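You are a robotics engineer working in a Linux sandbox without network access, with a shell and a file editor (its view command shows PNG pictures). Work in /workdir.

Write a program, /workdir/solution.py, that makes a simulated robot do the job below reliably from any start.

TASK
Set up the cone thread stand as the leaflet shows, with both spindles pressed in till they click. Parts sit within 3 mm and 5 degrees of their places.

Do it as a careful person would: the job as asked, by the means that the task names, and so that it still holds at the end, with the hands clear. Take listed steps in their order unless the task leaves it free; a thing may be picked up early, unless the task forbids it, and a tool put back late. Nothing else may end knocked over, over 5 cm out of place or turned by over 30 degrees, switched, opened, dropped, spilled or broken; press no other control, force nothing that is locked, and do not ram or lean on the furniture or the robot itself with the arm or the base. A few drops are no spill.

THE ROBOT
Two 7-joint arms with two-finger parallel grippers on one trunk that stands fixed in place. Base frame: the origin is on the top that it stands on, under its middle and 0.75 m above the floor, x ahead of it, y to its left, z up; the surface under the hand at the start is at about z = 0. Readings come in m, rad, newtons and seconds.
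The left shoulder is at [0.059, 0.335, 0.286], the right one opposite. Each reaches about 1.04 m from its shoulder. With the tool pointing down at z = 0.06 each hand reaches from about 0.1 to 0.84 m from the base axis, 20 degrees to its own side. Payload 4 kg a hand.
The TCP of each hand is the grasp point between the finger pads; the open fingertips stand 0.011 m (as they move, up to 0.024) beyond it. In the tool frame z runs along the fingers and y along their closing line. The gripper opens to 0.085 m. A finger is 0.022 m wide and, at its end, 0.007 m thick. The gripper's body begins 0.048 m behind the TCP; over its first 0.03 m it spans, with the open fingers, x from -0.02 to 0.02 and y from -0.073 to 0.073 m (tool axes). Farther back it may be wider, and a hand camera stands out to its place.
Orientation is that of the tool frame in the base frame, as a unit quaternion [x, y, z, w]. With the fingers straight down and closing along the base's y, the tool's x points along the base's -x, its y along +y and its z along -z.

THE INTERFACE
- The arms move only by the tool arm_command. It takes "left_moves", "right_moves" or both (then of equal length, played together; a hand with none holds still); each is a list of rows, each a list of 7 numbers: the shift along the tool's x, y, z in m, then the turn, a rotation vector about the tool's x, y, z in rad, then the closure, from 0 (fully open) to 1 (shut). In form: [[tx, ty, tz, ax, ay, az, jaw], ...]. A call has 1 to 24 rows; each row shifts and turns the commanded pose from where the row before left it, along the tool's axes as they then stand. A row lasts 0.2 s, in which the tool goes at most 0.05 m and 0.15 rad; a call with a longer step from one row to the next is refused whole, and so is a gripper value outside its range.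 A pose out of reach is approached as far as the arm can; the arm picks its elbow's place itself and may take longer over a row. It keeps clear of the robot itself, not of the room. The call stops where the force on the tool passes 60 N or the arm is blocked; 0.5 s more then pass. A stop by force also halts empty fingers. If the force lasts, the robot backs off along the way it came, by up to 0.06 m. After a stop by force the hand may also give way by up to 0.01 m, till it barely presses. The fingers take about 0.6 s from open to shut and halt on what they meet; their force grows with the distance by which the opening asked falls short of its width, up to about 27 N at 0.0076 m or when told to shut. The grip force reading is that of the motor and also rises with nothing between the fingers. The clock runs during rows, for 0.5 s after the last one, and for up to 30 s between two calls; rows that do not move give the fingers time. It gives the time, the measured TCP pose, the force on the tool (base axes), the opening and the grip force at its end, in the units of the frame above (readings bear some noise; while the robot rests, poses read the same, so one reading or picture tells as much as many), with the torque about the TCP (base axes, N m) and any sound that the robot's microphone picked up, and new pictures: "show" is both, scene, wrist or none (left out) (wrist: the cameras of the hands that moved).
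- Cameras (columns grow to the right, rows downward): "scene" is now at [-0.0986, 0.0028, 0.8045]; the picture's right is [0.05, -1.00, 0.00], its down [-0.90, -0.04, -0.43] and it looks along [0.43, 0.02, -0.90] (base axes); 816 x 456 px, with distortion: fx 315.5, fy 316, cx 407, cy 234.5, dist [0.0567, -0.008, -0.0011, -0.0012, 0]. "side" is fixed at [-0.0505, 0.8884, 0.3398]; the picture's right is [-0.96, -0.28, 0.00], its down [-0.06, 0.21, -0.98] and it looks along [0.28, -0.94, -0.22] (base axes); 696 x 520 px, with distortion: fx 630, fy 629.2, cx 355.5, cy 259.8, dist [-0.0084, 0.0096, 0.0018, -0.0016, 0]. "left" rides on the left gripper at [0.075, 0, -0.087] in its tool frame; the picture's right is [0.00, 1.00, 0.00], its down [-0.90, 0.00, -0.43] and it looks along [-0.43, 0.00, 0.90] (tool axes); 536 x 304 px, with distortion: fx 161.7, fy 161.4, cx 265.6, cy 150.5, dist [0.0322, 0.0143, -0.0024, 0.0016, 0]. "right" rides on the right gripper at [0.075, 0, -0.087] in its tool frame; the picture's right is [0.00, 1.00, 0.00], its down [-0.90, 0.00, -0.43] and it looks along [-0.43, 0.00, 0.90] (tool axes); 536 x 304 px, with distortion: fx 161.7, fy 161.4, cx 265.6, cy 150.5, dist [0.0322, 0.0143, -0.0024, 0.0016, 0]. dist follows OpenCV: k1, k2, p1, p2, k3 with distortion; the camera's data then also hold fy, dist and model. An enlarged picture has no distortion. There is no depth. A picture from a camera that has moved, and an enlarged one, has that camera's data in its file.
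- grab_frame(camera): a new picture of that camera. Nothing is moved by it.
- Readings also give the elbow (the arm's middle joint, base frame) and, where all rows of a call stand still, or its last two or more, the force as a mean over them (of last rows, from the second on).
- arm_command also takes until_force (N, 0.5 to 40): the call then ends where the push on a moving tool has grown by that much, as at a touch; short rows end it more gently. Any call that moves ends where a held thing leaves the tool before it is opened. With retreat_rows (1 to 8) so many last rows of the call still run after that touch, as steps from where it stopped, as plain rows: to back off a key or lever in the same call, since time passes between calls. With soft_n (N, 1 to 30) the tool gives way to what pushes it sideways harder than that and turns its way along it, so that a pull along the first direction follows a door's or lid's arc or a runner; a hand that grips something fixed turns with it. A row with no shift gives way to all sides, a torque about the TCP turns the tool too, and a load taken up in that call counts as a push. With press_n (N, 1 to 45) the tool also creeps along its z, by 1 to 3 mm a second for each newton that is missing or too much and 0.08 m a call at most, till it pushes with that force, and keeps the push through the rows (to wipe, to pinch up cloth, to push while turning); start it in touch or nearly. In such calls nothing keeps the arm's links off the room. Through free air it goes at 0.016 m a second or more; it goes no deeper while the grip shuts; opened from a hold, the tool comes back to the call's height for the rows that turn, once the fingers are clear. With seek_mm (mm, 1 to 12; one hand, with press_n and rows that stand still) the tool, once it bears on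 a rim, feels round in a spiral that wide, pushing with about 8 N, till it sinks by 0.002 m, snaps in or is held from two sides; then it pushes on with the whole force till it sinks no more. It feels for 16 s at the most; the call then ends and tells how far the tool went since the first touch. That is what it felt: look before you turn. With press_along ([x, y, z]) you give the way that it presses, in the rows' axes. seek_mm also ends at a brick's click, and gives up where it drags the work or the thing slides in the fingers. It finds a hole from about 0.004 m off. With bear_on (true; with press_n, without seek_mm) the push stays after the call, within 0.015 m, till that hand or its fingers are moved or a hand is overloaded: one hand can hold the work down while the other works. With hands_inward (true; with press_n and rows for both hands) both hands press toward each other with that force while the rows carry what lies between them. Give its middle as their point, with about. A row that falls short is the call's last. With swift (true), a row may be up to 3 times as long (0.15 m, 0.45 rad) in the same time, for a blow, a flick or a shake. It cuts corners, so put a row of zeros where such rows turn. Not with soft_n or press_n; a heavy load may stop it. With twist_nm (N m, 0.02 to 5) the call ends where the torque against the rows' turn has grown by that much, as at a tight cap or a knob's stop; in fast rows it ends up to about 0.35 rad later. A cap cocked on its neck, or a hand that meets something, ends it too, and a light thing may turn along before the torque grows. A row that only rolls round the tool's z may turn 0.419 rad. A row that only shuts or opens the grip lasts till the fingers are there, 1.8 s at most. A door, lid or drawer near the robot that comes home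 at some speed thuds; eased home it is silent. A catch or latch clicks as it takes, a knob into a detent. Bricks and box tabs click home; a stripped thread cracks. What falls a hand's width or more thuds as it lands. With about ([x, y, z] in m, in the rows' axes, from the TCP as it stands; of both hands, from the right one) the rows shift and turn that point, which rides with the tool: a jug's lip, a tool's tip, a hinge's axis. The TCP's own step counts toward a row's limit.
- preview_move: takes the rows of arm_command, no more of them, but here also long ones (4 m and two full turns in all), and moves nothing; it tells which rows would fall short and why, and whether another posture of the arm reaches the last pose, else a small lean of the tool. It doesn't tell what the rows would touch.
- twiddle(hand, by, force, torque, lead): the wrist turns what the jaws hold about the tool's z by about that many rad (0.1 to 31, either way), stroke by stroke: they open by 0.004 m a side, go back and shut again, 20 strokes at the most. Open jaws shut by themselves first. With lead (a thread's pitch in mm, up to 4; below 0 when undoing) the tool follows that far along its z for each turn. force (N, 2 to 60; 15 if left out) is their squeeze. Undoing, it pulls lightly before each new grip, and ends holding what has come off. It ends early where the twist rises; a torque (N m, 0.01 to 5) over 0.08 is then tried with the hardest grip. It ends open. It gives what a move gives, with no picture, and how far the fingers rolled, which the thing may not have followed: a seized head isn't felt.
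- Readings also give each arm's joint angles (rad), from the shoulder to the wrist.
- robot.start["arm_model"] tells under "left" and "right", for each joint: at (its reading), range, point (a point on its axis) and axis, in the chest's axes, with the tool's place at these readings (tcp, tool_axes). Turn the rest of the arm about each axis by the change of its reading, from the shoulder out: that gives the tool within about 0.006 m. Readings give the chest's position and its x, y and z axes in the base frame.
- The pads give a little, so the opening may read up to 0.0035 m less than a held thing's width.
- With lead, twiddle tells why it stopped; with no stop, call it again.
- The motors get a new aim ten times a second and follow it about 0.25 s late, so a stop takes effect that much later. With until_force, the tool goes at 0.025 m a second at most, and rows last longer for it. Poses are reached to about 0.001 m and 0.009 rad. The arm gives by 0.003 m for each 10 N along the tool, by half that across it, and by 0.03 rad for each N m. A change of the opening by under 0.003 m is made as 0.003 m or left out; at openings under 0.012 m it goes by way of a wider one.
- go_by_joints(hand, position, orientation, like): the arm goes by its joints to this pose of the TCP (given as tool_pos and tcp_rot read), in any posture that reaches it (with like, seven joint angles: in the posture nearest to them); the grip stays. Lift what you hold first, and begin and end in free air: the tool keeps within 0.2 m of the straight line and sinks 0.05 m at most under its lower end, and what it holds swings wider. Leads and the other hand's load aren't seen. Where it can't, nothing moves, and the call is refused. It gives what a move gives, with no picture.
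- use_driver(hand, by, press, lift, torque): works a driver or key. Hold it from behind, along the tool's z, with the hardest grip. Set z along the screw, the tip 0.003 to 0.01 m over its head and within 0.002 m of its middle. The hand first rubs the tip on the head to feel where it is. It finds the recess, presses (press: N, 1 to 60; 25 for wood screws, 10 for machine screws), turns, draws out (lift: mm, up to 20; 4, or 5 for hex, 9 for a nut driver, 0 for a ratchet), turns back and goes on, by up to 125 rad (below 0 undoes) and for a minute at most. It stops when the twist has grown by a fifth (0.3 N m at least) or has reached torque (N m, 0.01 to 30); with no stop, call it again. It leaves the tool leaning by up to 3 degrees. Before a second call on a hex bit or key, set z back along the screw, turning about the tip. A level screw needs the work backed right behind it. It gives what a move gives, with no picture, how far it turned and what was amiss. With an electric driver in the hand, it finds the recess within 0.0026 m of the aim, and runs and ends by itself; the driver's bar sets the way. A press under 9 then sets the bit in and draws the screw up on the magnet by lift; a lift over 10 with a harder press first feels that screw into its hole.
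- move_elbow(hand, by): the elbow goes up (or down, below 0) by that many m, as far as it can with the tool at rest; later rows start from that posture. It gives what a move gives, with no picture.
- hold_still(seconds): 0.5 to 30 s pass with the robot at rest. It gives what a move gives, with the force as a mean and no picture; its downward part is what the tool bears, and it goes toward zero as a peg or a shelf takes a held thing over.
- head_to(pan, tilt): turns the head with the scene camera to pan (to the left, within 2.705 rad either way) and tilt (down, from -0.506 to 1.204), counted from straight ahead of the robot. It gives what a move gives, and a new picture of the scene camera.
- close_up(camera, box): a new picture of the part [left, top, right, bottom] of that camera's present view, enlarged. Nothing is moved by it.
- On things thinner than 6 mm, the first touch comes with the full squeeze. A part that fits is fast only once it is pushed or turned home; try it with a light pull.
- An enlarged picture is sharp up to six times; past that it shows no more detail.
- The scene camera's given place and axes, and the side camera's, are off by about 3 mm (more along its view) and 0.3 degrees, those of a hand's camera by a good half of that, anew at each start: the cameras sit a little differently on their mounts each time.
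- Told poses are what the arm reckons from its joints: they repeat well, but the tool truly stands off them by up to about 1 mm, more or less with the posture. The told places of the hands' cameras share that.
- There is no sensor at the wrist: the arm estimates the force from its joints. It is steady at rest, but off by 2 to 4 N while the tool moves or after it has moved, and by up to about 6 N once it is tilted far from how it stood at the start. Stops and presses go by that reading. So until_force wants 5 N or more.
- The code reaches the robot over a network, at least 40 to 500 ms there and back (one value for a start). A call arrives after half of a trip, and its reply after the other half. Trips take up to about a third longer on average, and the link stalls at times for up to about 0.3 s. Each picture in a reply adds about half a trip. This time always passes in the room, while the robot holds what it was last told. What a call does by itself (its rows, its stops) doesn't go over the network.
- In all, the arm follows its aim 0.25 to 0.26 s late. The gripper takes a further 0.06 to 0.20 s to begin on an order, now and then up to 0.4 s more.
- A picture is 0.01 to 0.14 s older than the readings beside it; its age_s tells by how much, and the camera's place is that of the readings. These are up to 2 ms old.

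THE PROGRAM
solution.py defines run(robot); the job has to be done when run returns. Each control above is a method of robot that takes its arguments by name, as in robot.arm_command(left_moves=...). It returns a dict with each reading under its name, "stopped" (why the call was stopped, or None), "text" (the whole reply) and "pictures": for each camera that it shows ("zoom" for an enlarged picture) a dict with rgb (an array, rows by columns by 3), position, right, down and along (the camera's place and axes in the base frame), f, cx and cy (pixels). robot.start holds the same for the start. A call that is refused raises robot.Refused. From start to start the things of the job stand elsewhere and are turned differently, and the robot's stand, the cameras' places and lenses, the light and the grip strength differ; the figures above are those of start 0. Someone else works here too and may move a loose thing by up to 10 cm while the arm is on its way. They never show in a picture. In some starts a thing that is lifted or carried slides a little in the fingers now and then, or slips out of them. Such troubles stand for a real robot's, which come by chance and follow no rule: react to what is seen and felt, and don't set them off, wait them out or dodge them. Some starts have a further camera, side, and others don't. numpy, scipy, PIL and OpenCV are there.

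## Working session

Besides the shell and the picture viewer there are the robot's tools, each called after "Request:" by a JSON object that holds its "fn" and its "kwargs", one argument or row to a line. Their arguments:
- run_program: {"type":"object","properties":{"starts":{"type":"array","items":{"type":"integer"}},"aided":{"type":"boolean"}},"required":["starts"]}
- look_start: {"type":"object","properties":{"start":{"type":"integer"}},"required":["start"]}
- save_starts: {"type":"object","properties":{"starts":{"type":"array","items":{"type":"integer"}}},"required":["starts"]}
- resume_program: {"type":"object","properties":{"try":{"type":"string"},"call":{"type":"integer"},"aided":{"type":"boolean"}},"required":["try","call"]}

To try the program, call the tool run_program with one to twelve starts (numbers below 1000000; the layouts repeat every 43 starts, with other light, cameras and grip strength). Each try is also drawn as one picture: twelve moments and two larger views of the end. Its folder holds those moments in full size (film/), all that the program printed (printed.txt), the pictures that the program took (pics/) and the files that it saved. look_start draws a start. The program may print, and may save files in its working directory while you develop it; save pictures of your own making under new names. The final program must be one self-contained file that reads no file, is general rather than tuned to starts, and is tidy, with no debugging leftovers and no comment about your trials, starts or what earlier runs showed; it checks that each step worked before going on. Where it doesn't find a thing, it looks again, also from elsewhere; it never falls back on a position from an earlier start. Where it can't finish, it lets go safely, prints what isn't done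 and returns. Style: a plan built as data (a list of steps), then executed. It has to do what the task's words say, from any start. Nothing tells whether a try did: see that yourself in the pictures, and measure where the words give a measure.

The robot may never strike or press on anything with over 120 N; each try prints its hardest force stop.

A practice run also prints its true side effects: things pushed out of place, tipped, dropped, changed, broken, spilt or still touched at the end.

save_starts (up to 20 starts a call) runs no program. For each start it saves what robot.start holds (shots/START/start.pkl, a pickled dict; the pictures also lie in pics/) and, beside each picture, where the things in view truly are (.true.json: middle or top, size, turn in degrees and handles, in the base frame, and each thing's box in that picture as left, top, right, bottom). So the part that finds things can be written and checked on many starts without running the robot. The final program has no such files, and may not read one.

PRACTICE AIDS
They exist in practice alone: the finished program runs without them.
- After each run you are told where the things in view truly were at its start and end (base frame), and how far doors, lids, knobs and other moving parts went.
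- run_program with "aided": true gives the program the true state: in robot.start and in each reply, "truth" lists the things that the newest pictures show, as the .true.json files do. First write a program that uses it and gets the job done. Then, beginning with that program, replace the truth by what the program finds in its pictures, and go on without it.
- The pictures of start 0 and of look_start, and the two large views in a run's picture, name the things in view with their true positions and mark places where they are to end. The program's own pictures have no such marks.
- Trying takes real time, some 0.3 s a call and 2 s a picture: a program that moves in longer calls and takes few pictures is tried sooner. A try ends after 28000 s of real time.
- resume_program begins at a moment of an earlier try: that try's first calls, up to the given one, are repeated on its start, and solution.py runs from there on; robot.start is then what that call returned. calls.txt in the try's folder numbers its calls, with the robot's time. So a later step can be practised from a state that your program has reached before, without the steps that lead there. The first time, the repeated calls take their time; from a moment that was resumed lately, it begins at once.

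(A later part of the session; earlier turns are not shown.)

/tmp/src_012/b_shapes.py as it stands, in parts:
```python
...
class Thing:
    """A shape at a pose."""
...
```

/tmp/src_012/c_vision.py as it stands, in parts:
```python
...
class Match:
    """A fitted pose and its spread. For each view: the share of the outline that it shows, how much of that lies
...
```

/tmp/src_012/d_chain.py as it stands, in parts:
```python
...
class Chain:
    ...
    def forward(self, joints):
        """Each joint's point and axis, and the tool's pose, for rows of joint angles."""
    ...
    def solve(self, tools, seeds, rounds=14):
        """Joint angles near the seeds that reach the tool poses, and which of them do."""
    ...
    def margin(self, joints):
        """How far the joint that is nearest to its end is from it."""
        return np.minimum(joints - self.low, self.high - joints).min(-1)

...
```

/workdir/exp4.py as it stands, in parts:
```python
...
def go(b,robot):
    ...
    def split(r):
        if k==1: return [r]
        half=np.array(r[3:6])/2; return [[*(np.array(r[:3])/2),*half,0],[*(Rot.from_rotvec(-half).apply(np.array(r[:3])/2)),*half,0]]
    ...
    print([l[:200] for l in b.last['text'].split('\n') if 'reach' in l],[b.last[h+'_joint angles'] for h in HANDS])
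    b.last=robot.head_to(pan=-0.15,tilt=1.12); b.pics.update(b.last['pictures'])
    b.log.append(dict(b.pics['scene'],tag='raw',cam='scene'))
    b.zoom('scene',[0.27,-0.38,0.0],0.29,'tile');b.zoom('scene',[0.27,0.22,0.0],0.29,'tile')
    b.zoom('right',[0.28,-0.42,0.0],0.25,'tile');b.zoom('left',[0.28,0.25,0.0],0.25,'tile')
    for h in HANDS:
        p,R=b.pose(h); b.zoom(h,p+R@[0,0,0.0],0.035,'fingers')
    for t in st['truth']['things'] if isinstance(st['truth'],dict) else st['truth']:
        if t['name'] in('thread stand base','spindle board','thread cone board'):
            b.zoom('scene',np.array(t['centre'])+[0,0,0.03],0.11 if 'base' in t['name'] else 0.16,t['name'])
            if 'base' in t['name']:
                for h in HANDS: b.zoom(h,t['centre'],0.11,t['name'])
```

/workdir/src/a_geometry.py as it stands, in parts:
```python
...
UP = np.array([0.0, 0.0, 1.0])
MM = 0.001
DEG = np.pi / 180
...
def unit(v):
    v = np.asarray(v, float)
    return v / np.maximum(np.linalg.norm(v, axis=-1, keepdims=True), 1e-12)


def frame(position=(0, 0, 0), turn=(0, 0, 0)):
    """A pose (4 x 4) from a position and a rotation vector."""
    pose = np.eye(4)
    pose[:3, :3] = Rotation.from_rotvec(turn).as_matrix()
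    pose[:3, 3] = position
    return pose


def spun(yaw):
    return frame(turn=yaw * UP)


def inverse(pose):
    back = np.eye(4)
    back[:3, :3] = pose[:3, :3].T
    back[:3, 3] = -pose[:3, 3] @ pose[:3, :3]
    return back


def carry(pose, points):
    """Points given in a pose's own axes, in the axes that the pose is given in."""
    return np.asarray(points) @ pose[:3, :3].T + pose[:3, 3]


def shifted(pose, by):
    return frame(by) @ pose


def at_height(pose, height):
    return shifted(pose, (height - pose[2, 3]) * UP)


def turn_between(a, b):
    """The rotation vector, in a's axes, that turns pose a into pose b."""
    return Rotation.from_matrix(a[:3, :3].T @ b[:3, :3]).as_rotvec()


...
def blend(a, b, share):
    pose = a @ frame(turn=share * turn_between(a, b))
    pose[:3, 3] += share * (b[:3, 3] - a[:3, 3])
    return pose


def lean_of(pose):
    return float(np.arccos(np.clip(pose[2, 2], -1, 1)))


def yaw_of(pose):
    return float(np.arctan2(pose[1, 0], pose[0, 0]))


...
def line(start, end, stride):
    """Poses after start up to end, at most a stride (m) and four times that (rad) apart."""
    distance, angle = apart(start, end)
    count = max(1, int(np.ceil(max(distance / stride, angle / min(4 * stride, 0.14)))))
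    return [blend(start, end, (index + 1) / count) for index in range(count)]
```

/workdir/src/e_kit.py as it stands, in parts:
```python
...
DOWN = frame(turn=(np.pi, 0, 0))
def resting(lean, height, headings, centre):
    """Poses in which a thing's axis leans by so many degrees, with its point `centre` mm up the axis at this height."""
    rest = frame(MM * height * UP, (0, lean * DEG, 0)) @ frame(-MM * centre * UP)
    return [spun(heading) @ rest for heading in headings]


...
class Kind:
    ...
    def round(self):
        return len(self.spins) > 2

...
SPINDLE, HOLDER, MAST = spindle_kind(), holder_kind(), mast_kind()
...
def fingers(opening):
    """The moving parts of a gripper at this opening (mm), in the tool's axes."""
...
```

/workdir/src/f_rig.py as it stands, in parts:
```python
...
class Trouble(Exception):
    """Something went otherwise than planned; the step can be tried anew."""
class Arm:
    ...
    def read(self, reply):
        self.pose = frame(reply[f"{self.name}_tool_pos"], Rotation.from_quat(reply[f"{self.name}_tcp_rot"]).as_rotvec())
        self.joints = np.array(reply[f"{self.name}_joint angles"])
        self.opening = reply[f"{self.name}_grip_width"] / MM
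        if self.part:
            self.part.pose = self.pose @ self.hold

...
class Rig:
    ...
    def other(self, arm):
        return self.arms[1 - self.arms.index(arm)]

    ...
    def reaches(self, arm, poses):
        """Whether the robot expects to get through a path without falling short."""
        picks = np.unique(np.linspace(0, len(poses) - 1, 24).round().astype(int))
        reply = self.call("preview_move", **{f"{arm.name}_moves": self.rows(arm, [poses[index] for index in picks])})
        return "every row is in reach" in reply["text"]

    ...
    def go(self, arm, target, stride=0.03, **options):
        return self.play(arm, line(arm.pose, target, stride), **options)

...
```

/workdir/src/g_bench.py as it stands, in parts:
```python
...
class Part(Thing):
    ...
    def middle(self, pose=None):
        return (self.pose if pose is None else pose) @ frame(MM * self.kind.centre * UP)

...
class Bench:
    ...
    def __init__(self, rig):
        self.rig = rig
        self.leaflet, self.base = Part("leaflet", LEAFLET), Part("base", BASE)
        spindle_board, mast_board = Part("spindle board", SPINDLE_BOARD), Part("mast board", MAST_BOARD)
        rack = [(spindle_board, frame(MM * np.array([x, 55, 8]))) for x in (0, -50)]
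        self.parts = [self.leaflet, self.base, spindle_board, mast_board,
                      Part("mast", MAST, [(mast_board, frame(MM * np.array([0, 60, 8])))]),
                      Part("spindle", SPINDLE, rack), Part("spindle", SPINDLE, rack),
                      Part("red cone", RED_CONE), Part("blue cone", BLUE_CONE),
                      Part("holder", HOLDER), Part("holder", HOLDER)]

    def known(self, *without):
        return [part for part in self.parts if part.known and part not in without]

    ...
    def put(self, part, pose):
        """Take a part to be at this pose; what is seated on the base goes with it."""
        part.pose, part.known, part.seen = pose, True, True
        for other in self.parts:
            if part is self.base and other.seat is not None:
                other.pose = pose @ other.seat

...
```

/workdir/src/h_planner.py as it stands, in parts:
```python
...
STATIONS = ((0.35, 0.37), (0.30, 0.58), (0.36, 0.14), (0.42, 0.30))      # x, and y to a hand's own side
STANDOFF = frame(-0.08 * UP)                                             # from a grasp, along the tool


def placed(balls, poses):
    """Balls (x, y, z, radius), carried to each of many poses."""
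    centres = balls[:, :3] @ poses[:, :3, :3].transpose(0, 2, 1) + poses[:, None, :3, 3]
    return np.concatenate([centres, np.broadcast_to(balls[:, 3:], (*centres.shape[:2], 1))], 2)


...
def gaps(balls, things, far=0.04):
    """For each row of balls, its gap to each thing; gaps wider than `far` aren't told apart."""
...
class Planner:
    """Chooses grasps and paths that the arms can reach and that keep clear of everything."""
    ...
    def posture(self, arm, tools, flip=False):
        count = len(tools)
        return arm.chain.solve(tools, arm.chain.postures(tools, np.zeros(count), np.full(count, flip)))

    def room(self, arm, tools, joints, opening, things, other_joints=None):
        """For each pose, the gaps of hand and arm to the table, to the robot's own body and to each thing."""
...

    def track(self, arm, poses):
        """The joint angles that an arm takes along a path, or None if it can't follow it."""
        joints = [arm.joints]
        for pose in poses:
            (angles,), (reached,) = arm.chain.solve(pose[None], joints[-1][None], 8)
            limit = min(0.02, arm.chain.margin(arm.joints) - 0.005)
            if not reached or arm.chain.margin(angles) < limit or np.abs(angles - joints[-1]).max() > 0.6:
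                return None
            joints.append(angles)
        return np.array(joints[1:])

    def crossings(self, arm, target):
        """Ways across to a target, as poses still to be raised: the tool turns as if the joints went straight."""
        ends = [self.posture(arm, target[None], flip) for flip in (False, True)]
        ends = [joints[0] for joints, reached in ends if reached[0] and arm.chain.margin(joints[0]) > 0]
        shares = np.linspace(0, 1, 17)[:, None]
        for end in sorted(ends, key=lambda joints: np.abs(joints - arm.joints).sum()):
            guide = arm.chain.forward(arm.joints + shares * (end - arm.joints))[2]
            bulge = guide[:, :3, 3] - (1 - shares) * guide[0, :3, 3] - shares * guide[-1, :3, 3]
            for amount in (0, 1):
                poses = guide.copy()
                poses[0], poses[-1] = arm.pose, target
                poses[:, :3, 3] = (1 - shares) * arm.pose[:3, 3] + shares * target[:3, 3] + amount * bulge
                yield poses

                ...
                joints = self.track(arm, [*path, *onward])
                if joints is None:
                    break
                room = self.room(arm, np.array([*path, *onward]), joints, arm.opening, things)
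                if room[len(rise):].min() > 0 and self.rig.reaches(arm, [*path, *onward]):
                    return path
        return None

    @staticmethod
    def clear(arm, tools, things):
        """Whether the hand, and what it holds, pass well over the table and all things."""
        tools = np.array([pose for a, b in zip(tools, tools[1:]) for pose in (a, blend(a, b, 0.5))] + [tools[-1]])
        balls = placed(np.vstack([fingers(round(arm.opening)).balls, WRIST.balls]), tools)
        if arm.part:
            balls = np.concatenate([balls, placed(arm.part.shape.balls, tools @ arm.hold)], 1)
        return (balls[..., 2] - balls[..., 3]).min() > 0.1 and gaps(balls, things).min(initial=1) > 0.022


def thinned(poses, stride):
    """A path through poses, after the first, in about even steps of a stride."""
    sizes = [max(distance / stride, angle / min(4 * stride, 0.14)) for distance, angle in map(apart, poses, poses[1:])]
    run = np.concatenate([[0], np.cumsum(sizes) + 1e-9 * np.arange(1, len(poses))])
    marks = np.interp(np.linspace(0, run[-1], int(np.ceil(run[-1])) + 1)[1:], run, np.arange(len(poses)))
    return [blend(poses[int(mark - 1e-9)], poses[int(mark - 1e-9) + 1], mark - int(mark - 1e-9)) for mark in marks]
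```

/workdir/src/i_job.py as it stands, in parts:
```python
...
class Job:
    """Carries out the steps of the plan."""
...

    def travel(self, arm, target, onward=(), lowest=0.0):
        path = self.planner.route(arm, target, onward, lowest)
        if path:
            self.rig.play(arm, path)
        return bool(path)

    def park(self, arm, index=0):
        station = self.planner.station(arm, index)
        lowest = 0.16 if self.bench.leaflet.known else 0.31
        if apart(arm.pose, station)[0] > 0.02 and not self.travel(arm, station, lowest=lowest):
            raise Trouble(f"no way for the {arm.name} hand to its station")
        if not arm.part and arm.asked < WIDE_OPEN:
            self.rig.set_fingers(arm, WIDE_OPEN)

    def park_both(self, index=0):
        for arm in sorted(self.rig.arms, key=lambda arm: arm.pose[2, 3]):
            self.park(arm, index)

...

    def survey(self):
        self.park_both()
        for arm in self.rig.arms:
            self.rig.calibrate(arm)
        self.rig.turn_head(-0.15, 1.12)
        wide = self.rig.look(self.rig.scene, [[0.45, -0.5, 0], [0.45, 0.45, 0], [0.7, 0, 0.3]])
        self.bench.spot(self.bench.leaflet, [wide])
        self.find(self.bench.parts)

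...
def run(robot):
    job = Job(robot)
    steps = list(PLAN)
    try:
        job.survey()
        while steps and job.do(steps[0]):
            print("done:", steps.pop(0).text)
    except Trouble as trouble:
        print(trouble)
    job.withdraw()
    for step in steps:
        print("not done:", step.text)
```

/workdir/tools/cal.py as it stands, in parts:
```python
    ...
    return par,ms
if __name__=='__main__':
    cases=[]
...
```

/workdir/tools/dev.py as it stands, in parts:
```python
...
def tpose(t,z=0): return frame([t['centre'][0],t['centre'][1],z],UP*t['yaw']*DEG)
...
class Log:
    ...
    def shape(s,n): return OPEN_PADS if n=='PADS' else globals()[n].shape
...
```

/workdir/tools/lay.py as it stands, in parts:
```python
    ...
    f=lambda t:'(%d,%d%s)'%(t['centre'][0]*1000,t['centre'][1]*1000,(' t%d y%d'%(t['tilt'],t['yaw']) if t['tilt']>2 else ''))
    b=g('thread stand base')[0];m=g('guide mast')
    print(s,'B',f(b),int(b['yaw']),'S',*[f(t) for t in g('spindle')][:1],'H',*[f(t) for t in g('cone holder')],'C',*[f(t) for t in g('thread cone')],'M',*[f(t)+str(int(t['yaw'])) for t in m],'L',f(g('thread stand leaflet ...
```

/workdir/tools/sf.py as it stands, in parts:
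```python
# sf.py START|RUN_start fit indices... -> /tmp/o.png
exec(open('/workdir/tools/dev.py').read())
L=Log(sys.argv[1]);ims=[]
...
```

```bash
cd /workdir && cat > tools/kin.py <<'EOF'
# kinematic harness: kin.py mode seeds...   mode: plain | drop:KIND | move
exec(open('/workdir/tools/dev.py').read())
import json,traceback
_p=print
def layout(s,rng):
    T={}
    for f in glob.glob(f'/workdir/shots/{s}/pics/*.true.json'):
        for t in json.load(open(f))['things']: T[(t['name'],tuple(t['centre']))]=t
    g=lambda n:[t for k,t in T.items() if k[0]==n]
    W={}
    W['leaflet']=[tpose(g('thread stand leaflet')[0])];W['base']=[tpose(g('thread stand base')[0])]
    W['spindle board']=[tpose(g('spindle board')[0])];W['mast board']=[tpose(g('thread cone board')[0])]
    W['mast']=[W['mast board'][0]@frame([0,.06,.008])]
    W['spindle']=[W['spindle board'][0]@frame([x,.055,.008]) for x in (0,-.05)]
    def rp(t,c):
        if t['tilt']<3: return frame(np.array(t['centre'])-c*MM*UP)
        h=rng.uniform(0,7)
        if 55<t['tilt']<80: d=W['base'][0][:2,3]-t['centre'][:2]; l=carry(inverse(W['base'][0]),t['centre']); h=yaw_of(W['base'][0])-np.sign(l[1])*np.pi/2
        return frame(t['centre'],h*UP)@frame(turn=(0,t['tilt']*DEG,0))@frame(-c*MM*UP)
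    c=[rp(t,42.5) for t in g('thread cone')]
    while len(c)<2: c.append(frame([.2,-.45,0]))
    if rng.random()<.5: c=c[::-1]
    W['red cone']=c[:1];W['blue cone']=c[1:2];W['holder']=[rp(t,18.5) for t in g('cone holder')]
    return W
class Fake:
    class Refused(Exception): pass
    def __init__(s,n): s.start=pickle.load(open(f'/workdir/shots/{n}/start.pkl','rb'));s.t=0
def trial(n,mode,seed=0,verbose=False):
    rng=np.random.default_rng(n*100+seed);W=layout(n,rng);robot=Fake(n);job=Job(robot);rig,bench=job.rig,job.bench
    true={p:W[p.name].pop(0) for p in bench.parts};log=[];st=dict(left=1 if ':' in mode else 0,rows=0,worst=1,who='')
    want=mode.split(':')[-1].replace('_',' ')
    def scatter(part,at,spread):
        for _ in range(500):
            k=part.kind;stance={HOLDER:[frame(),resting(103,18,[0],18)[0],resting(103,18,[0],18)[0],resting(180,18.5,[0],18.5)[0]]}.get(k,k.stances)
            stance=stance[rng.integers(len(stance))] if mode.startswith('drop') else at_height(spun(0)@frame(turn=turn_between(frame(),true[part]))@frame(),true[part][2,3])
            p=frame([*(at[:2]+rng.normal(size=2)*spread),0],rng.uniform(0,7)*UP)@stance
            oth=[Thing(o.shape,true[o]) for o in bench.parts if o is not part]
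            for dz in (0,.008):
                q=shifted(p,dz*UP);b=placed(part.shape.balls,q[None])
                if gaps(b,oth+rig.head+[a.column for a in rig.arms]).min()>-0.0005 and .06<q[0,3]<.46: true[part]=q;log.append('>%s %s lean %d'%(part.name,np.round(part.middle(q)[:2,3],2),lean_of(q)/DEG));return
    def play(arm,poses,**o):
        for i,pose in enumerate(poses):
            if o:
                b=placed(fingers(round(arm.opening)).balls,pose[None])
                if arm.part: b=np.concatenate([b,placed(arm.part.shape.balls,(pose@arm.hold)[None])],1)
                if (b[...,2]-b[...,3]).min()<0.0005 and pose[2,3]<arm.pose[2,3]: return True
            (q,),(ok,)=arm.chain.solve(pose[None],arm.joints[None]);st['rows']+=1
            if not ok or arm.chain.margin(q)<0: raise Trouble(f'{arm.name} fell short {np.round(q,1)}')
            arm.pose,arm.joints=pose,q
            oth=[Thing(p.shape,true[p]) for p in bench.parts if p is not arm.part]
            r=job.planner.room(arm,pose[None],q[None],arm.opening,oth)[0][1:]
            if r.min()<st['worst'] and arm.asked>=arm.opening-1 or arm.part and r.min()<st['worst']: st['worst']=r.min();st['who']=(['self']+[p.name for p in bench.parts if p is not arm.part])[r.argmin()]
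            if arm.part:
                true[arm.part]=arm.part.pose=pose@arm.hold
                if mode.startswith('drop') and st['left'] and arm.part.name==want and len(poses)>5 and not o and rng.random()<.12:
                    st['left']-=1;part,arm.part=arm.part,None;part.known=False;scatter(part,part.middle()[:3,3],.04);arm.asked=arm.opening=min(85,arm.gripped+20);raise Trouble('slipped')
        return False
    def set_fingers(arm,w):
        arm.asked=float(np.clip(w,0,85));arm.opening=w+14 if sys._getframe(1).f_code.co_name=='grip' else arm.asked
    def spot(part,views): bench.put(part,true[part]);return True
    def follow(part,cams,slack):
        if mode.startswith('move') and st['left'] and part.name==want:
            st['left']-=1;part.known=False;old=true[part];scatter(part,old[:3,3],.05);raise Trouble('moved')
    def lower(arm,mouth,h): rig.go(arm,shifted(arm.pose,(h-arm.part.pose[2,3])*UP),.02);rig.clicked=True
    rig.play,rig.set_fingers,bench.spot,bench.follow,job.lower=play,set_fingers,spot,follow,lower
    rig.reaches=lambda *a:True;rig.calibrate=rig.turn_head=rig.look=lambda *a:None
    bench.gauge=lambda part,arm,pl:Match(true[part],np.zeros(6),np.ones(1),np.ones(1),np.ones(1))
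    globals()['print']=lambda *a:None if str(a[0]).startswith(('  ','done')) else log.append(' '.join(map(str,a)).split(': ')[-1] if not str(a[0]).startswith('not done') else 'FAIL')
    J=Job;globals()['Job']=lambda r:job;t=time.process_time()
    g=job.grip
    def grip(arm,part,grasp):
        g(arm,part,grasp)
        if verbose: log.append('[%s %s tilt %d cost %.1f]'%(arm.name[0],part.name,lean_of(grasp.pose@DOWN)/DEG,grasp.cost))
    job.grip=grip
    try: run(robot)
    except Exception: traceback.print_exc()
    globals()['Job']=J;globals()['print']=_p
    short=[k+('*%d'%len(v) if len(v)>1 else '') for k,v in ((k,list(v)) for k,v in itertools.groupby(log))]
    return dict(ok='FAIL' not in log,text='%d/%d %s cpu %.0f rows %d gap %.1f %s | %s'%(n,seed,mode,time.process_time()-t,st['rows'],st['worst']*1000,st['who'],'; '.join(short)[:420]),log=log,worst=st['worst'])
if __name__=='__main__':
    from multiprocessing import Pool
    mode=sys.argv[1];jobs=[(int(a.split('/')[0]),mode,int((a+'/0').split('/')[1]),'-v' in sys.argv) for a in sys.argv[2:] if a[0]!='-'] or [(n,mode,0,'-v' in sys.argv) for n in range(43)]
    with Pool(2) as P: R=P.starmap(trial,jobs,1)
    for r in R:
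        if '-v' in sys.argv or not r['ok'] or len(r['log'])>(2 if ':' in mode else 0) or r['worst']<-0.001: _p(r['text'])
    _p('ok',sum(r['ok'] for r in R),'of',len(R))
EOF
export OMP_NUM_THREADS=1 OPENBLAS_NUM_THREADS=1; time python3 tools/kin.py plain 1 5 -v
```

```text
1/0 plain cpu 11 rows 565 gap -6.6 mast | [l spindle tilt 15 cost 0.9]; [l spindle tilt 15 cost 0.5]; [l holder tilt 29 cost 2.7]; [l holder tilt 29 cost 3.0]; [r red cone tilt 29 cost 1.7]; [r blue cone tilt 29 cost 1.3]; [r mast tilt 15 cost 0.8]
5/0 plain cpu 12 rows 621 gap 6.5 base | [l spindle tilt 15 cost 0.9]; [l spindle tilt 15 cost 1.0]; [l holder tilt 29 cost 2.1]; [l holder tilt 29 cost 4.0]; [r red cone tilt 45 cost 1.9]; [l blue cone tilt 80 cost 4.3]; [r mast tilt 15 cost 0.9]
ok 2 of 2
real	0m12.445s
user	0m22.873s
sys	0m0.071s
```

```bash
cd /workdir && sed -i "s/\[r.argmin()\]\$/[r.argmin()]+'@'+'.'.join(f.name for f in traceback.extract_stack()[-5:-1])/" tools/kin.py && export OMP_NUM_THREADS=1 OPENBLAS_NUM_THREADS=1; time python3 tools/kin.py plain
```

```text
0/0 plain cpu 19 rows 311 gap 6.5 base@attempt.insert.lower.go | no way for the left hand to its station*11; FAIL*3
1/0 plain cpu 11 rows 565 gap -6.6 mast@attempt.insert.bring.travel | 
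2/0 plain cpu 12 rows 575 gap -12.8 mast@attempt.insert.bring.travel | 
7/0 plain cpu 28 rows 360 gap -2.9 mast@attempt.fetch.take.travel | no way to move the red cone*10; FAIL*3
8/0 plain cpu 20 rows 501 gap -2.9 mast@attempt.insert.bring.travel | no way for the left hand to its station*11; FAIL
11/0 plain cpu 41 rows 422 gap 7.4 base@attempt.insert.lower.go | no way to carry the red cone to its place*10; FAIL*3
12/0 plain cpu 13 rows 631 gap -13.7 mast@attempt.insert.bring.travel | 
14/0 plain cpu 12 rows 601 gap -1.4 mast@attempt.insert.bring.travel | 
16/0 plain cpu 20 rows 267 gap 7.4 base@attempt.insert.lower.go | no way for the left hand to its station*11; FAIL*4
21/0 plain cpu 11 rows 625 gap -4.7 mast@attempt.insert.bring.travel | 
25/0 plain cpu 11 rows 594 gap -9.2 mast@attempt.insert.bring.travel | 
26/0 plain cpu 12 rows 629 gap -11.7 mast@attempt.insert.bring.travel | 
27/0 plain cpu 32 rows 378 gap 7.4 base@attempt.insert.lower.go | no way to move the red cone*10; FAIL*3
30/0 plain cpu 16 rows 258 gap 6.5 base@attempt.insert.lower.go | no way for the left hand to its station*11; FAIL*4
32/0 plain cpu 22 rows 548 gap 1.9 self@take.close_in.feel.go | the blue cone had to be moved first; no way for the left hand to its station*10; FAIL*2
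36/0 plain cpu 15 rows 736 gap 6.5 base@attempt.insert.lower.go | no way to carry the blue cone to its place
42/0 plain cpu 27 rows 643 gap -4.6 mast@attempt.insert.bring.travel | the blue cone had to be moved first; no way for the left hand to its station*11; FAIL
ok 34 of 43
real	5m33.824s
user	10m42.768s
sys	0m0.201s
```

```bash
cd /workdir && cat > /tmp/d1.py <<'EOF'
exec(open('/workdir/tools/kin.py').read().split("if __name__")[0])
class Stop(BaseException): pass
_r=Planner.route
def route(self,arm,target,onward=(),lowest=0.):
    p=_r(self,arm,target,onward,lowest)
    if p is None and sys._getframe(2).f_code.co_name==sys.argv[1]:
        _p(arm.name,'from',arm.pose[:3,3],arm.pose[:3,2],'q',arm.joints,'to',target[:3,3],target[:3,2],'other',self.rig.other(arm).pose[:3,3], 'open',arm.opening)
        things=self.bench.known(arm.part)
        for across in self.crossings(arm,target):
            out=[]
            for height in np.arange(max(lowest,min(arm.pose[2,3],target[2,3])),0.5,0.035):
                across[:,2,3]=np.linspace(max(arm.pose[2,3],height),max(target[2,3],height),len(across))
                if not self.clear(arm,across,things): out.append('c');continue
                rise,fall=line(arm.pose,across[0],.04),line(across[-1],target,.04)
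                path=[*rise,across[0],*thinned(across,.04),across[-1],*fall]
                j=self.track(arm,[*path,*onward])
                if j is None:
                    k=next(k for k in range(1,200) if self.track(arm,[*path,*onward][:k]) is None);out.append('t%d/%d%s'%(k,len(path),np.round(self.track(arm,[*path,*onward][:k-1])[-1],1) if k>1 else ''));continue
                room=self.room(arm,np.array([*path,*onward]),j,arm.opening,things);k=np.unravel_index(room.argmin(),room.shape)
                out.append('r%d/%d:%s%.0f'%(k[0],len(path),(['tab','self']+[t.name for t in things])[k[1]],room.min()*1000))
            _p('  ',*out[::2])
        raise Stop
    return p
Planner.route=route
for n in sys.argv[2:]:
    try: _p(n);trial(int(n),'plain')
    except Stop: pass
    Job=[c for c in object.__subclasses__() if c.__name__=='Job'][0]
EOF
export OMP_NUM_THREADS=1 OPENBLAS_NUM_THREADS=1; (python3 /tmp/d1.py park 0 8 16 > /tmp/a.txt & python3 /tmp/d1.py park 30 32 42 >/tmp/b.txt; wait); cat /tmp/a.txt /tmp/b.txt | cut -c1-260
```

```text
0
left from [ 0.326 -0.032  0.109] [-0.6    0.375 -0.707] q [ 0.644  1.165 -0.462  0.917  0.116  1.853 -0.458] to [0.35 0.37 0.37] [ 0. -0. -1.] other [ 0.35 -0.37  0.37] open 76.0
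   c t3/18[ 0.6  1.1 -0.5  0.9  0.1  2.  -0.5] t3/19[ 0.6  1.1 -0.5  0.9  0.1  2.  -0.5] t3/21[ 0.6  1.1 -0.5  0.9  0.1  2.  -0.5] t3/24[ 0.6  1.1 -0.5  0.9  0.1  2.  -0.5]
   c t3/19[ 0.6  1.1 -0.5  0.9  0.1  2.  -0.5] t3/20[ 0.6  1.1 -0.5  0.9  0.1  2.  -0.5] t3/22[ 0.6  1.1 -0.5  0.9  0.1  2.  -0.5] t3/25[ 0.6  1.1 -0.5  0.9  0.1  2.  -0.5]
8
left from [0.337 0.091 0.11 ] [-0.63  -0.652 -0.423] q [-0.561  1.425 -1.203  1.735 -2.924 -1.098  1.799] to [0.35 0.37 0.37] [ 0. -0. -1.] other [ 0.35 -0.37  0.37] open 67.0
   t13/29[-1.4  0.3 -1.9  2.4 -2.8 -0.3  1.5] t3/31[-0.6  1.3 -1.3  1.7 -3.  -1.1  1.7] t3/32[-0.6  1.3 -1.3  1.7 -3.  -1.2  1.7] t3/34[-0.6  1.3 -1.3  1.7 -3.  -1.2  1.7] t3/37[-0.6  1.3 -1.3  1.7 -3.  -1.2  1.7]
   c c t3/35[-0.6  1.3 -1.3  1.7 -3.  -1.2  1.7] t3/37[-0.6  1.3 -1.3  1.7 -3.  -1.2  1.7] t3/40[-0.6  1.3 -1.3  1.7 -3.  -1.2  1.7]
16
left from [ 0.217 -0.295  0.129] [-0.209  0.152 -0.966] q [ 1.247  1.21  -0.018  0.383 -0.138  1.76  -0.639] to [0.35 0.37 0.37] [ 0. -0. -1.] other [ 0.35  -0.537  0.37 ] open 63.0
   c t2/24[ 1.2  1.2 -0.   0.3 -0.1  1.9 -0.7] t2/26[ 1.2  1.2 -0.   0.3 -0.1  1.9 -0.7] t2/27[ 1.2  1.2 -0.   0.2 -0.1  1.9 -0.7] t2/29[ 1.2  1.2 -0.   0.2 -0.1  1.9 -0.7]
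   c t2/27[ 1.2  1.2 -0.   0.3 -0.1  1.9 -0.7] t2/29[ 1.2  1.2 -0.   0.3 -0.1  1.9 -0.7] t2/31[ 1.2  1.2 -0.   0.2 -0.1  1.9 -0.7] t2/33[ 1.2  1.2 -0.   0.2 -0.1  1.9 -0.7]
30
left from [ 0.232 -0.194  0.12 ] [-0.026  0.499 -0.866] q [ 1.283  1.203 -0.113  0.531  0.201  1.925  0.187] to [0.35 0.37 0.37] [ 0. -0. -1.] other [ 0.35  -0.401  0.37 ] open 53.0
   c t2/21[ 1.3  1.2 -0.1  0.5  0.2  2.   0.2] t2/23[ 1.3  1.2 -0.1  0.5  0.2  2.   0.2] t2/25[ 1.3  1.2 -0.1  0.5  0.2  2.   0.2] t2/28[ 1.3  1.2 -0.1  0.5  0.2  2.   0.2]
   c t2/24[ 1.3  1.2 -0.1  0.5  0.2  2.   0.2] t2/26[ 1.3  1.2 -0.1  0.5  0.2  2.   0.2] t2/28[ 1.3  1.2 -0.1  0.5  0.2  2.   0.2] t2/31[ 1.3  1.2 -0.1  0.5  0.2  2.   0.2]
32
left from [ 0.396 -0.297  0.112] [ 0.009  0.015 -1.   ] q [ 1.099  1.248  0.117  0.314 -0.096  1.59  -2.11 ] to [0.35 0.37 0.37] [ 0. -0. -1.] other [ 0.35  -0.475  0.37 ] open 67.0
   t2/23[ 1.1  1.3  0.1  0.2 -0.1  1.7 -2.1] t2/24[ 1.1  1.3  0.1  0.1 -0.1  1.8 -2.1] t2/25[ 1.1  1.3  0.1  0.1 -0.1  1.8 -2.1] t2/27[ 1.1  1.3  0.1  0.1 -0.1  1.8 -2.1] t2/30[ 1.1  1.3  0.1  0.1 -0.1  1.8 -2.1]
   c c t2/28[ 1.1  1.3  0.1  0.1 -0.1  1.8 -2.1] t2/30[ 1.1  1.3  0.1  0.1 -0.1  1.8 -2.1] t2/33[ 1.1  1.3  0.1  0.1 -0.1  1.8 -2.1]
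42
left from [ 0.244 -0.095  0.087] [ 0.885  0.432 -0.174] q [ 1.711  1.273 -0.031  1.32   0.973  1.735 -2.707] to [0.35 0.37 0.37] [ 0. -0. -1.] other [ 0.35 -0.37  0.37] open 67.0
   r5/22:self-11 r7/24:self-12 r9/26:self-13 t10/28[ 1.7  0.8 -0.   1.3  1.1  2.  -2.3] t9/30[ 1.7  0.7 -0.   1.3  1.1  2.  -2.2]
   r4/22:self-13 r6/24:self-13 r8/26:self-14 r10/28:self-14 t9/30[ 1.7  0.7 -0.   1.3  1.1  2.  -2.2]
```

```bash
cd /workdir && python3 - <<'EOF'
p='src/h_planner.py'
s=open(p).read()
a=s.index('    def crossings')
s=s[:a]+'''    def clearance(self, arm, joints):
        """As room, for rows of joint angles, and counting what the hand holds; gives the tool's poses too."""
        tools, things = arm.chain.forward(joints)[2], self.bench.known(arm.part)
        room = self.room(arm, tools, joints, arm.opening, things)
        if arm.part:
            load = placed(arm.part.shape.balls, tools @ arm.hold)
            body = gaps(load, [arm.column, *self.rig.head, *self.rig.other(arm).body()]).min(1)
            room = np.minimum(room, np.column_stack([(load[..., 2] - load[..., 3]).min(1), body, gaps(load, things)]))
        return tools, room

    @staticmethod
    def vias(arm, joints, count=70):
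        """A posture, and others above and round it through which the arm may leave or reach it."""
        rng, spread = np.random.default_rng(0), np.linspace(0, 1, count)[:, None]
        seeds = joints + spread * rng.normal(size=(count, 7)) * [0, 0, 0, 0, 0.3, 0.4, 0.4]
        tools, tool = arm.chain.forward(seeds)[2], arm.chain.forward(joints)[2][0]
        aside = spread * (rng.normal(size=(count, 3)) * [0.7, 0.7, 0] - rng.random((count, 1)) * tool[:3, 2])
        tools[:, :3, 3] = tool[:3, 3] + rng.uniform(0.03, 0.3, (count, 1)) * unit(UP + aside)
        return np.vstack([joints, np.clip(arm.chain.solve(tools, seeds)[0], arm.chain.low + 0.1, arm.chain.high - 0.1)])

    def ways(self, arm, end, lowest):
        """Clear ways by the joints to a posture, of three straight legs at most, the shortest first.

        Each comes as tool poses and their gaps. The gap that a pose must keep grows with its distance from both ends."""
        nodes = np.vstack([self.vias(arm, arm.joints), self.vias(arm, end)])
        first, last = 0, len(nodes) // 2
        spans = np.linalg.norm((nodes[:, None] - nodes) * LEVERS, axis=2)
        ends, end_room = self.clearance(arm, nodes[[first, last]])
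        column = np.arange(end_room.shape[1])
        slope, ample = np.where(column, 0.12, 0.7), np.where(column, 0.022, lowest)
        least = np.where(column, np.minimum(end_room - MM, 0), end_room - 8 * MM)

        @functools.cache
        def leg(a, b):
            joints = np.linspace(nodes[a], nodes[b], 2 + int(np.abs(nodes[a] - nodes[b]) @ LEVERS / 0.03))
            tools, room = self.clearance(arm, joints)
            away = np.linalg.norm((tools[:, None] - ends)[..., :3, :] * [0.05, 0.05, 0.05, 1], axis=(2, 3))
            needed = np.minimum((least + slope * away[..., None]).min(1), ample)
            return list(zip(tools, room[:, 1:].min(1))) if (room >= needed).all() else None

        lengths = spans[first][:, None] + spans + spans[last]
        for a, b in zip(*np.unravel_index(np.argsort(lengths, axis=None), lengths.shape)):
            if leg.cache_info().currsize > 400:
                return
            if leg(first, a) and leg(b, last) and leg(a, b):
                yield leg(first, a) + leg(a, b) + leg(b, last)

    def route(self, arm, target, onward=()):
        """A clear path to a target from which the poses `onward` can be reached, or None."""
        lowest = 0.1 if self.bench.leaflet.known else 0.29
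        ends = [joints[0] for joints, reached in (self.posture(arm, target[None], flip) for flip in (False, True))
                if reached[0] and self.passable(arm, joints[0], [target, *onward], 0)]
        for end in sorted(ends, key=lambda joints: np.abs(joints - arm.joints).sum()):
            for way in itertools.islice(self.ways(arm, end, lowest), 0, 200, 25):
                poses, room = zip(*way)
                path = thinned([arm.pose, *poses[1:-1], target], np.clip(room[1:], 0.012, 0.03 if arm.part else 0.04))
                if self.passable(arm, arm.joints, [*path, *onward], 3) and self.rig.reaches(arm, [*path, *onward]):
                    return path
        return None

    def passable(self, arm, start, poses, excused):
        """Whether the arm can follow poses from a posture and, after the first few, touch nothing."""
        joints = self.track(arm, start, poses)
        if joints is None:
            return False
        room = self.room(arm, np.array(poses), joints, arm.opening, self.bench.known(arm.part))
        return room[excused:].min(initial=1) > 0


def thinned(poses, strides):
    """A path through poses, after the first, in steps of about the stride that is given for each stretch."""
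    sizes = [max(distance / stride, angle / min(4 * stride, 0.14))
             for (distance, angle), stride in zip(map(apart, poses, poses[1:]), strides)]
    run = np.concatenate([[0], np.cumsum(sizes) + 1e-9 * np.arange(1, len(poses))])
    marks = np.interp(np.linspace(0, run[-1], int(np.ceil(run[-1])) + 1)[1:], run, np.arange(len(poses)))
    return [blend(poses[int(mark - 1e-9)], poses[int(mark - 1e-9) + 1], mark - int(mark - 1e-9)) for mark in marks]
'''
s=s.replace('''    def track(self, arm, poses):
        """The joint angles that an arm takes along a path, or None if it can't follow it."""
        joints = [arm.joints]
''','''    @staticmethod
    def track(arm, start, poses):
        """The joint angles that an arm takes along a path from a posture, or None if it can't follow it."""
        joints, limit = [start], np.clip(arm.chain.margin(start) - 0.005, -0.02, 0.02)
''').replace('''            limit = min(0.02, arm.chain.margin(arm.joints) - 0.005)
''','')
s=s.replace('''STANDOFF = frame(-0.08 * UP)                                             # from a grasp, along the tool
''','''STANDOFF = frame(-0.08 * UP)                                             # from a grasp, along the tool
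LEVERS = np.array([0.5, 0.6, 0.35, 0.5, 0.25, 0.3, 0.12])                # how far each joint moves the hand, per rad
''')
open(p,'w').write(s)
p='src/i_job.py'
s=open(p).read()
s=s.replace('''    def travel(self, arm, target, onward=(), lowest=0.0):
        path = self.planner.route(arm, target, onward, lowest)''','''    def travel(self, arm, target, onward=()):
        path = self.planner.route(arm, target, onward)''')
s=s.replace('''        lowest = 0.16 if self.bench.leaflet.known else 0.31
''','').replace("self.travel(arm, station, lowest=lowest)","self.travel(arm, station)")
s=s.replace('''    def survey(self):
        self.park_both()
''','''    def survey(self):
        for arm in self.rig.arms:
            self.rig.go(arm, at_height(arm.pose, max(arm.pose[2, 3], 0.33)))
        self.park_both()
''')
open(p,'w').write(s)
EOF
export OMP_NUM_THREADS=1 OPENBLAS_NUM_THREADS=1; time python3 tools/kin.py plain 0 1 2 8 16 30 32 42 -v | cut -c1-330
```

```text
0/0 plain cpu 18 rows 523 gap 6.5 base@attempt.insert.lower.go | [l spindle tilt 29 cost 0.9]*2; [l holder tilt 29 cost 2.9]; [l holder tilt 45 cost 4.0]; [l red cone tilt 15 cost 2.6]; [r blue cone tilt 29 cost 1.1]; [r mast tilt 15 cost 0.7]
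1/0 plain cpu 17 rows 523 gap 4.4 mast@attempt.fetch.take.travel | [l spindle tilt 15 cost 0.9]; [l spindle tilt 15 cost 0.5]; [l holder tilt 29 cost 2.7]; [l holder tilt 29 cost 3.0]; [r red cone tilt 29 cost 1.7]; [r blue cone tilt 29 cost 1.2]; [r mast tilt 15 cost 0.8]
2/0 plain cpu 38 rows 528 gap 6.5 base@attempt.insert.lower.go | [l spindle tilt 15 cost 1.0]; [l spindle tilt 15 cost 0.7]; [l holder tilt 29 cost 2.2]; [l holder tilt 29 cost 2.6]; [r red cone tilt 45 cost 2.0]; [r blue cone tilt 29 cost 0.9]; [r mast tilt 15 cost 0.7]
8/0 plain cpu 23 rows 565 gap 6.5 base@attempt.insert.lower.go | [l spindle tilt 15 cost 0.9]; [l spindle tilt 15 cost 0.7]; [l holder tilt 15 cost 2.8]; [l holder tilt 29 cost 3.2]; [r red cone tilt 29 cost 1.0]; [l blue cone tilt 65 cost 9.5]; [r mast tilt 15 cost 0.8]
16/0 plain cpu 42 rows 706 gap 0.5 mast@attempt.insert.feel.go | [l spindle tilt 0 cost 0.6]; [l spindle tilt 15 cost 0.7]; [l holder tilt 15 cost 2.4]; [l holder tilt 29 cost 2.3]; [r red cone tilt 80 cost 10.1]; no way to carry the red cone to its place; [r red cone tilt 55 cost 2.5]; [r blue cone tilt 55 cost 2.0]; [r mast ti
30/0 plain cpu 50 rows 342 gap 6.5 base@attempt.insert.lower.go | [l spindle tilt 15 cost 0.9]; [l spindle tilt 15 cost 1.0]; [l holder tilt 29 cost 3.8]; [r holder tilt 15 cost 3.0]; no way to move the red cone*10; FAIL*3
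32/0 plain cpu 39 rows 721 gap 1.9 self@take.close_in.feel.go | [l spindle tilt 0 cost 0.9]; [l spindle tilt 0 cost 0.6]; [l holder tilt 15 cost 2.5]; [l holder tilt 29 cost 3.1]; [r red cone tilt 55 cost 3.9]; [l blue cone tilt 95 cost 5.2]; the blue cone had to be moved first; [r blue cone tilt 65 cost 3.3]; [r mast tilt 24 co
42/0 plain cpu 152 rows 438 gap 6.5 base@attempt.insert.lower.go | [l spindle tilt 15 cost 1.0]; [l spindle tilt 15 cost 0.6]; [l holder tilt 15 cost 2.9]; [r holder tilt 29 cost 4.5]; [r red cone tilt 29 cost 1.2]; no way to move the blue cone*10; FAIL*2
ok 6 of 8
real	4m18.281s
user	6m17.468s
sys	0m1.442s
```

```bash
cd /workdir && cat > tools/why.py <<'EOF'
# why.py mode n/seed ... : reasons of failed routes
exec(open('/workdir/tools/kin.py').read().split("if __name__")[0])
TRIES=2
_r=Planner.route;_g=Planner.grasps
def why(self,arm,start,poses,ex):
    j=self.track(arm,start,poses)
    if j is None:
        k=next(k for k in range(1,300) if self.track(arm,start,poses[:k]) is None);return 't%d/%d%s'%(k,len(poses),np.round(self.track(arm,start,poses[:k-1])[-1] if k>1 else start,1))
    things=self.bench.known(arm.part);room=self.room(arm,np.array(poses),j,arm.opening,things)[ex:];k=np.unravel_index(room.argmin(),room.shape)
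    return 'ok' if room.min()>0 else 'r%d/%d:%s%.0f'%(k[0],len(poses),(['tab','self']+[t.name for t in things])[k[1]],room.min()*1000)
N=[0]
def route(self,arm,target,onward=()):
    t=time.process_time();p=_r(self,arm,target,onward)
    if p is None and N[0]<int(os.environ.get('MAX',7)):
        N[0]+=1;out=[]
        for flip in (False,True):
            j,ok=self.posture(arm,target[None],flip)
            w=why(self,arm,j[0],[target,*onward],0) if ok[0] else 'ik';out.append(w[:50] if flip else w)
            if w=='ok':
                ws=list(itertools.islice(self.ways(arm,j[0],.1),0,200,25));out.append('ways%d'%len(ws))
                for way in ws[:2]:
                    poses,room=zip(*way);path=thinned([arm.pose,*poses[1:-1],target],np.clip(room[1:],0.012,0.03));out.append(why(self,arm,arm.joints,[*path,*onward],3))
        _p('  ',sys._getframe(2).f_code.co_name,arm.name[0],np.round(target[:3,3],2),np.round(target[:3,2],1),'%.1fs'%(time.process_time()-t),*out)
    return p
def grasps(self,part,goals,ignored=None):
    g=_g(self,part,goals,ignored)
    if (not g or g[0].cost>4.5) and N[0]<12: _p(' grasps',part.name,np.round(part.middle()[:3,3],3),np.round(part.pose[:3,2],2),len(goals),ignored and ignored.name,'->',len(g),[round(x.cost,1) for x in g[:3]]);N[0]+=.3
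    return g
Planner.route=route;Planner.grasps=grasps
for a in sys.argv[2:]:
    N[0]=0;_p(trial(int(a.split('/')[0]),sys.argv[1],int((a+'/0').split('/')[1]))['text'][:200])
EOF
export OMP_NUM_THREADS=1 OPENBLAS_NUM_THREADS=1; (python3 tools/why.py plain 30 7 16 36 > /tmp/a.txt & python3 tools/why.py plain 42 27 11 >/tmp/b.txt; wait); cat /tmp/a.txt /tmp/b.txt | tr -s ' ' | cut -c1-230
```

```text
 grasps red cone [ 0.213 -0.204 0.038] [0.9 0.05 0.44] 24 None -> 22 [np.float64(6.9), np.float64(6.9), np.float64(7.1)]
 take r [ 0.29 -0.22 0.09] [-0.8 0.1 -0.6] 0.1s r8/9:mast-7 r8/9:mast-7
 take r [ 0.29 -0.24 0.1 ] [-0.7 0.4 -0.6] 0.1s r8/9:mast-6 r8/9:mast-6
 take r [ 0.28 -0.23 0.1 ] [-0.6 0.3 -0.7] 0.1s r8/9:mast-12 r8/9:mast-12
 take r [ 0.3 -0.22 0.09] [-0.8 0.2 -0.5] 0.1s r8/9:mast-7 r8/9:mast-7
 take r [ 0.29 -0.22 0.09] [-0.8 0.1 -0.6] 0.1s r0/9:leaflet-2 r0/9:leaflet-2
 take r [ 0.3 -0.22 0.09] [-0.8 0.2 -0.5] 0.1s r7/9:red cone-5 r7/9:red cone-5
 take r [ 0.28 -0.22 0.11] [-0.6 0.2 -0.8] 0.1s r3/9:mast-15 r3/9:mast-15
 grasps red cone [ 0.213 -0.204 0.038] [0.9 0.05 0.44] 120 None -> 21 [np.float64(5.9), np.float64(5.9), np.float64(6.0)]
 grasps red cone [ 0.213 -0.204 0.038] [0.9 0.05 0.44] 120 None -> 4 [np.float64(7.6), np.float64(7.6), np.float64(9.2)]
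 grasps red cone [ 0.213 -0.204 0.038] [0.9 0.05 0.44] 24 None -> 22 [np.float64(6.6), np.float64(6.9), np.float64(7.1)]
 grasps red cone [ 0.213 -0.204 0.038] [0.9 0.05 0.44] 120 None -> 21 [np.float64(5.9), np.float64(5.9), np.float64(6.0)]
 grasps red cone [ 0.213 -0.204 0.038] [0.9 0.05 0.44] 120 None -> 4 [np.float64(7.6), np.float64(7.6), np.float64(9.2)]
30/0 plain cpu 21 rows 342 gap 6.5 base@attempt.insert.lower.go | no way to move the red cone*2; FAIL*3
 take r [0.18 0.25 0.1 ] [-0.4 -0.3 -0.9] 0.1s r0/9:self-32 r0/9:self-32
 take r [0.19 0.24 0.1 ] [-0.5 -0.1 -0.9] 0.1s r0/9:self-14 r0/9:self-14
 grasps red cone [ 0.137 -0.021 0.023] [-0.22 0.97 -0.1 ] 24 None -> 0 []
 grasps red cone [ 0.137 -0.021 0.023] [-0.22 0.97 -0.1 ] 24 blue cone -> 0 []
 grasps red cone [ 0.137 -0.021 0.023] [-0.22 0.97 -0.1 ] 120 None -> 0 []
 grasps red cone [ 0.137 -0.021 0.023] [-0.22 0.97 -0.1 ] 120 None -> 0 []
 grasps red cone [ 0.137 -0.021 0.023] [-0.22 0.97 -0.1 ] 24 None -> 0 []
 grasps red cone [ 0.137 -0.021 0.023] [-0.22 0.97 -0.1 ] 24 blue cone -> 0 []
 grasps red cone [ 0.137 -0.021 0.023] [-0.22 0.97 -0.1 ] 120 None -> 0 []
 grasps red cone [ 0.137 -0.021 0.023] [-0.22 0.97 -0.1 ] 120 None -> 0 []
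7/0 plain cpu 16 rows 333 gap 3.6 mast@insert.let_go.back_off.go | no way to move the red cone*2; FAIL*3
 grasps red cone [ 0.158 -0.617 0.023] [-0.69 0.72 -0.1 ] 24 None -> 1 [np.float64(10.1)]
 bring r [ 0.21 -0.29 0.18] [-0.8 0.6 -0.2] 0.0s t2/10[-0.3 0.9 0. 2. -0.3 1.6 3.1] r0/10:mast-22
 bring r [ 0.44 -0.48 0.08] [ 0. 1. -0.2] 0.0s t5/5[-0.9 1.4 0. 1. -0.7 2. 2.7] t5/5[-0.9 1.4 0. 1. 2.4 -2. -0.4]
 bring r [ 0.44 -0.48 0.08] [ 0. 1. -0.2] 0.0s t5/5[-0.9 1.4 0. 1. -0.7 2. 2.7] t5/5[-0.9 1.4 0. 1. 2.4 -2. -0.4]
 bring r [ 0.25 -0.18 0.19] [-0.7 0.5 -0.6] 29.9s ok ways0 ok ways0
16/0 plain cpu 60 rows 706 gap 0.5 mast@attempt.insert.feel.go | no way to carry the red cone to its place
 grasps blue cone [0.224 0.015 0.023] [ 0.1 0.99 -0.1 ] 24 None -> 7 [np.float64(7.2), np.float64(8.3), np.float64(8.7)]
 bring r [0.18 0.1 0.18] [-0.2 1. -0.2] 0.0s t1/9[ 0.6 1. 0. 2.6 -2. 1.6 -2.8] t1/9[ 0.6 1. 0. 2.6 1.1 -1.6 0.3]
 bring r [ 0.34 -0.38 0.08] [-0.5 0.9 -0.2] 0.0s t5/5[-0.7 1.3 0. 1.2 -0.4 1.9 2.9] t5/5[-0.7 1.3 0. 1.2 2.7 -1.9 -0.2]
 bring r [ 0.34 -0.38 0.08] [-0.5 0.9 -0.2] 0.0s t5/5[-0.7 1.3 0. 1.2 -0.4 1.9 2.9] t5/5[-0.7 1.3 0. 1.2 2.7 -1.9 -0.2]
 bring r [ 0.34 -0.37 0.08] [ 0.5 -0.9 -0.2] 33.6s ok ways0 ok ways0
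 bring r [ 0.34 -0.37 0.08] [ 0.5 -0.9 -0.2] 33.1s ok ways0 ok ways0
 bring r [ 0.44 -0.36 0.08] [-0.5 0.9 -0.2] 0.0s t4/6[-0.5 1.4 0. 1. -0.6 2. 2.8] t4/6[-0.5 1.4 0. 1. 2.6 -2. -0.4]
 bring r [ 0.44 -0.36 0.08] [-0.5 0.9 -0.2] 0.0s t4/5[-0.5 1.4 0. 1. -0.6 2. 2.8] t4/5[-0.5 1.4 0. 1. 2.6 -2. -0.4]
36/0 plain cpu 166 rows 705 gap 5.6 leaflet@attempt.fetch.take.travel | no way to carry the blue cone to its place
 grasps holder [0.206 0.213 0.024] [0.11 0.27 0.96] 24 None -> 157 [np.float64(4.6), np.float64(4.6), np.float64(4.7)]
 grasps holder [0.206 0.213 0.024] [0.11 0.27 0.96] 24 None -> 161 [np.float64(4.5), np.float64(4.6), np.float64(4.6)]
 grasps blue cone [ 0.147 -0.289 0.023] [-0.71 -0.7 -0.1 ] 24 None -> 0 []
 grasps blue cone [ 0.147 -0.289 0.023] [-0.71 -0.7 -0.1 ] 120 None -> 0 []
 grasps blue cone [ 0.147 -0.289 0.023] [-0.71 -0.7 -0.1 ] 120 None -> 1 [np.float64(5.2)]
 take l [ 0.16 -0.31 0.11] [-0.2 0.2 -1. ] 24.9s ok ways0 ok ways0
 grasps blue cone [ 0.147 -0.289 0.023] [-0.71 -0.7 -0.1 ] 24 None -> 0 []
 grasps blue cone [ 0.147 -0.289 0.023] [-0.71 -0.7 -0.1 ] 120 None -> 0 []
 grasps blue cone [ 0.147 -0.289 0.023] [-0.71 -0.7 -0.1 ] 120 None -> 1 [np.float64(5.2)]
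 take l [ 0.16 -0.31 0.11] [-0.2 0.2 -1. ] 24.0s ok ways0 ok ways0
42/0 plain cpu 68 rows 438 gap 6.5 base@attempt.insert.lower.go | no way to move the blue cone*2; FAIL*2
 grasps red cone [ 0.165 -0.385 0.023] [-0.93 0.35 -0.1 ] 24 None -> 0 []
 grasps red cone [ 0.165 -0.385 0.023] [-0.93 0.35 -0.1 ] 24 blue cone -> 0 []
 grasps red cone [ 0.165 -0.385 0.023] [-0.93 0.35 -0.1 ] 120 None -> 0 []
 grasps red cone [ 0.165 -0.385 0.023] [-0.93 0.35 -0.1 ] 84 None -> 0 []
 grasps red cone [ 0.165 -0.385 0.023] [-0.93 0.35 -0.1 ] 24 None -> 0 []
 grasps red cone [ 0.165 -0.385 0.023] [-0.93 0.35 -0.1 ] 24 blue cone -> 0 []
 grasps red cone [ 0.165 -0.385 0.023] [-0.93 0.35 -0.1 ] 120 None -> 0 []
 grasps red cone [ 0.165 -0.385 0.023] [-0.93 0.35 -0.1 ] 84 None -> 0 []
27/0 plain cpu 18 rows 348 gap 7.4 base@attempt.insert.lower.go | no way to move the red cone*2; FAIL*3
11/0 plain cpu 21 rows 590 gap 7.4 base@attempt.insert.lower.go | 
```

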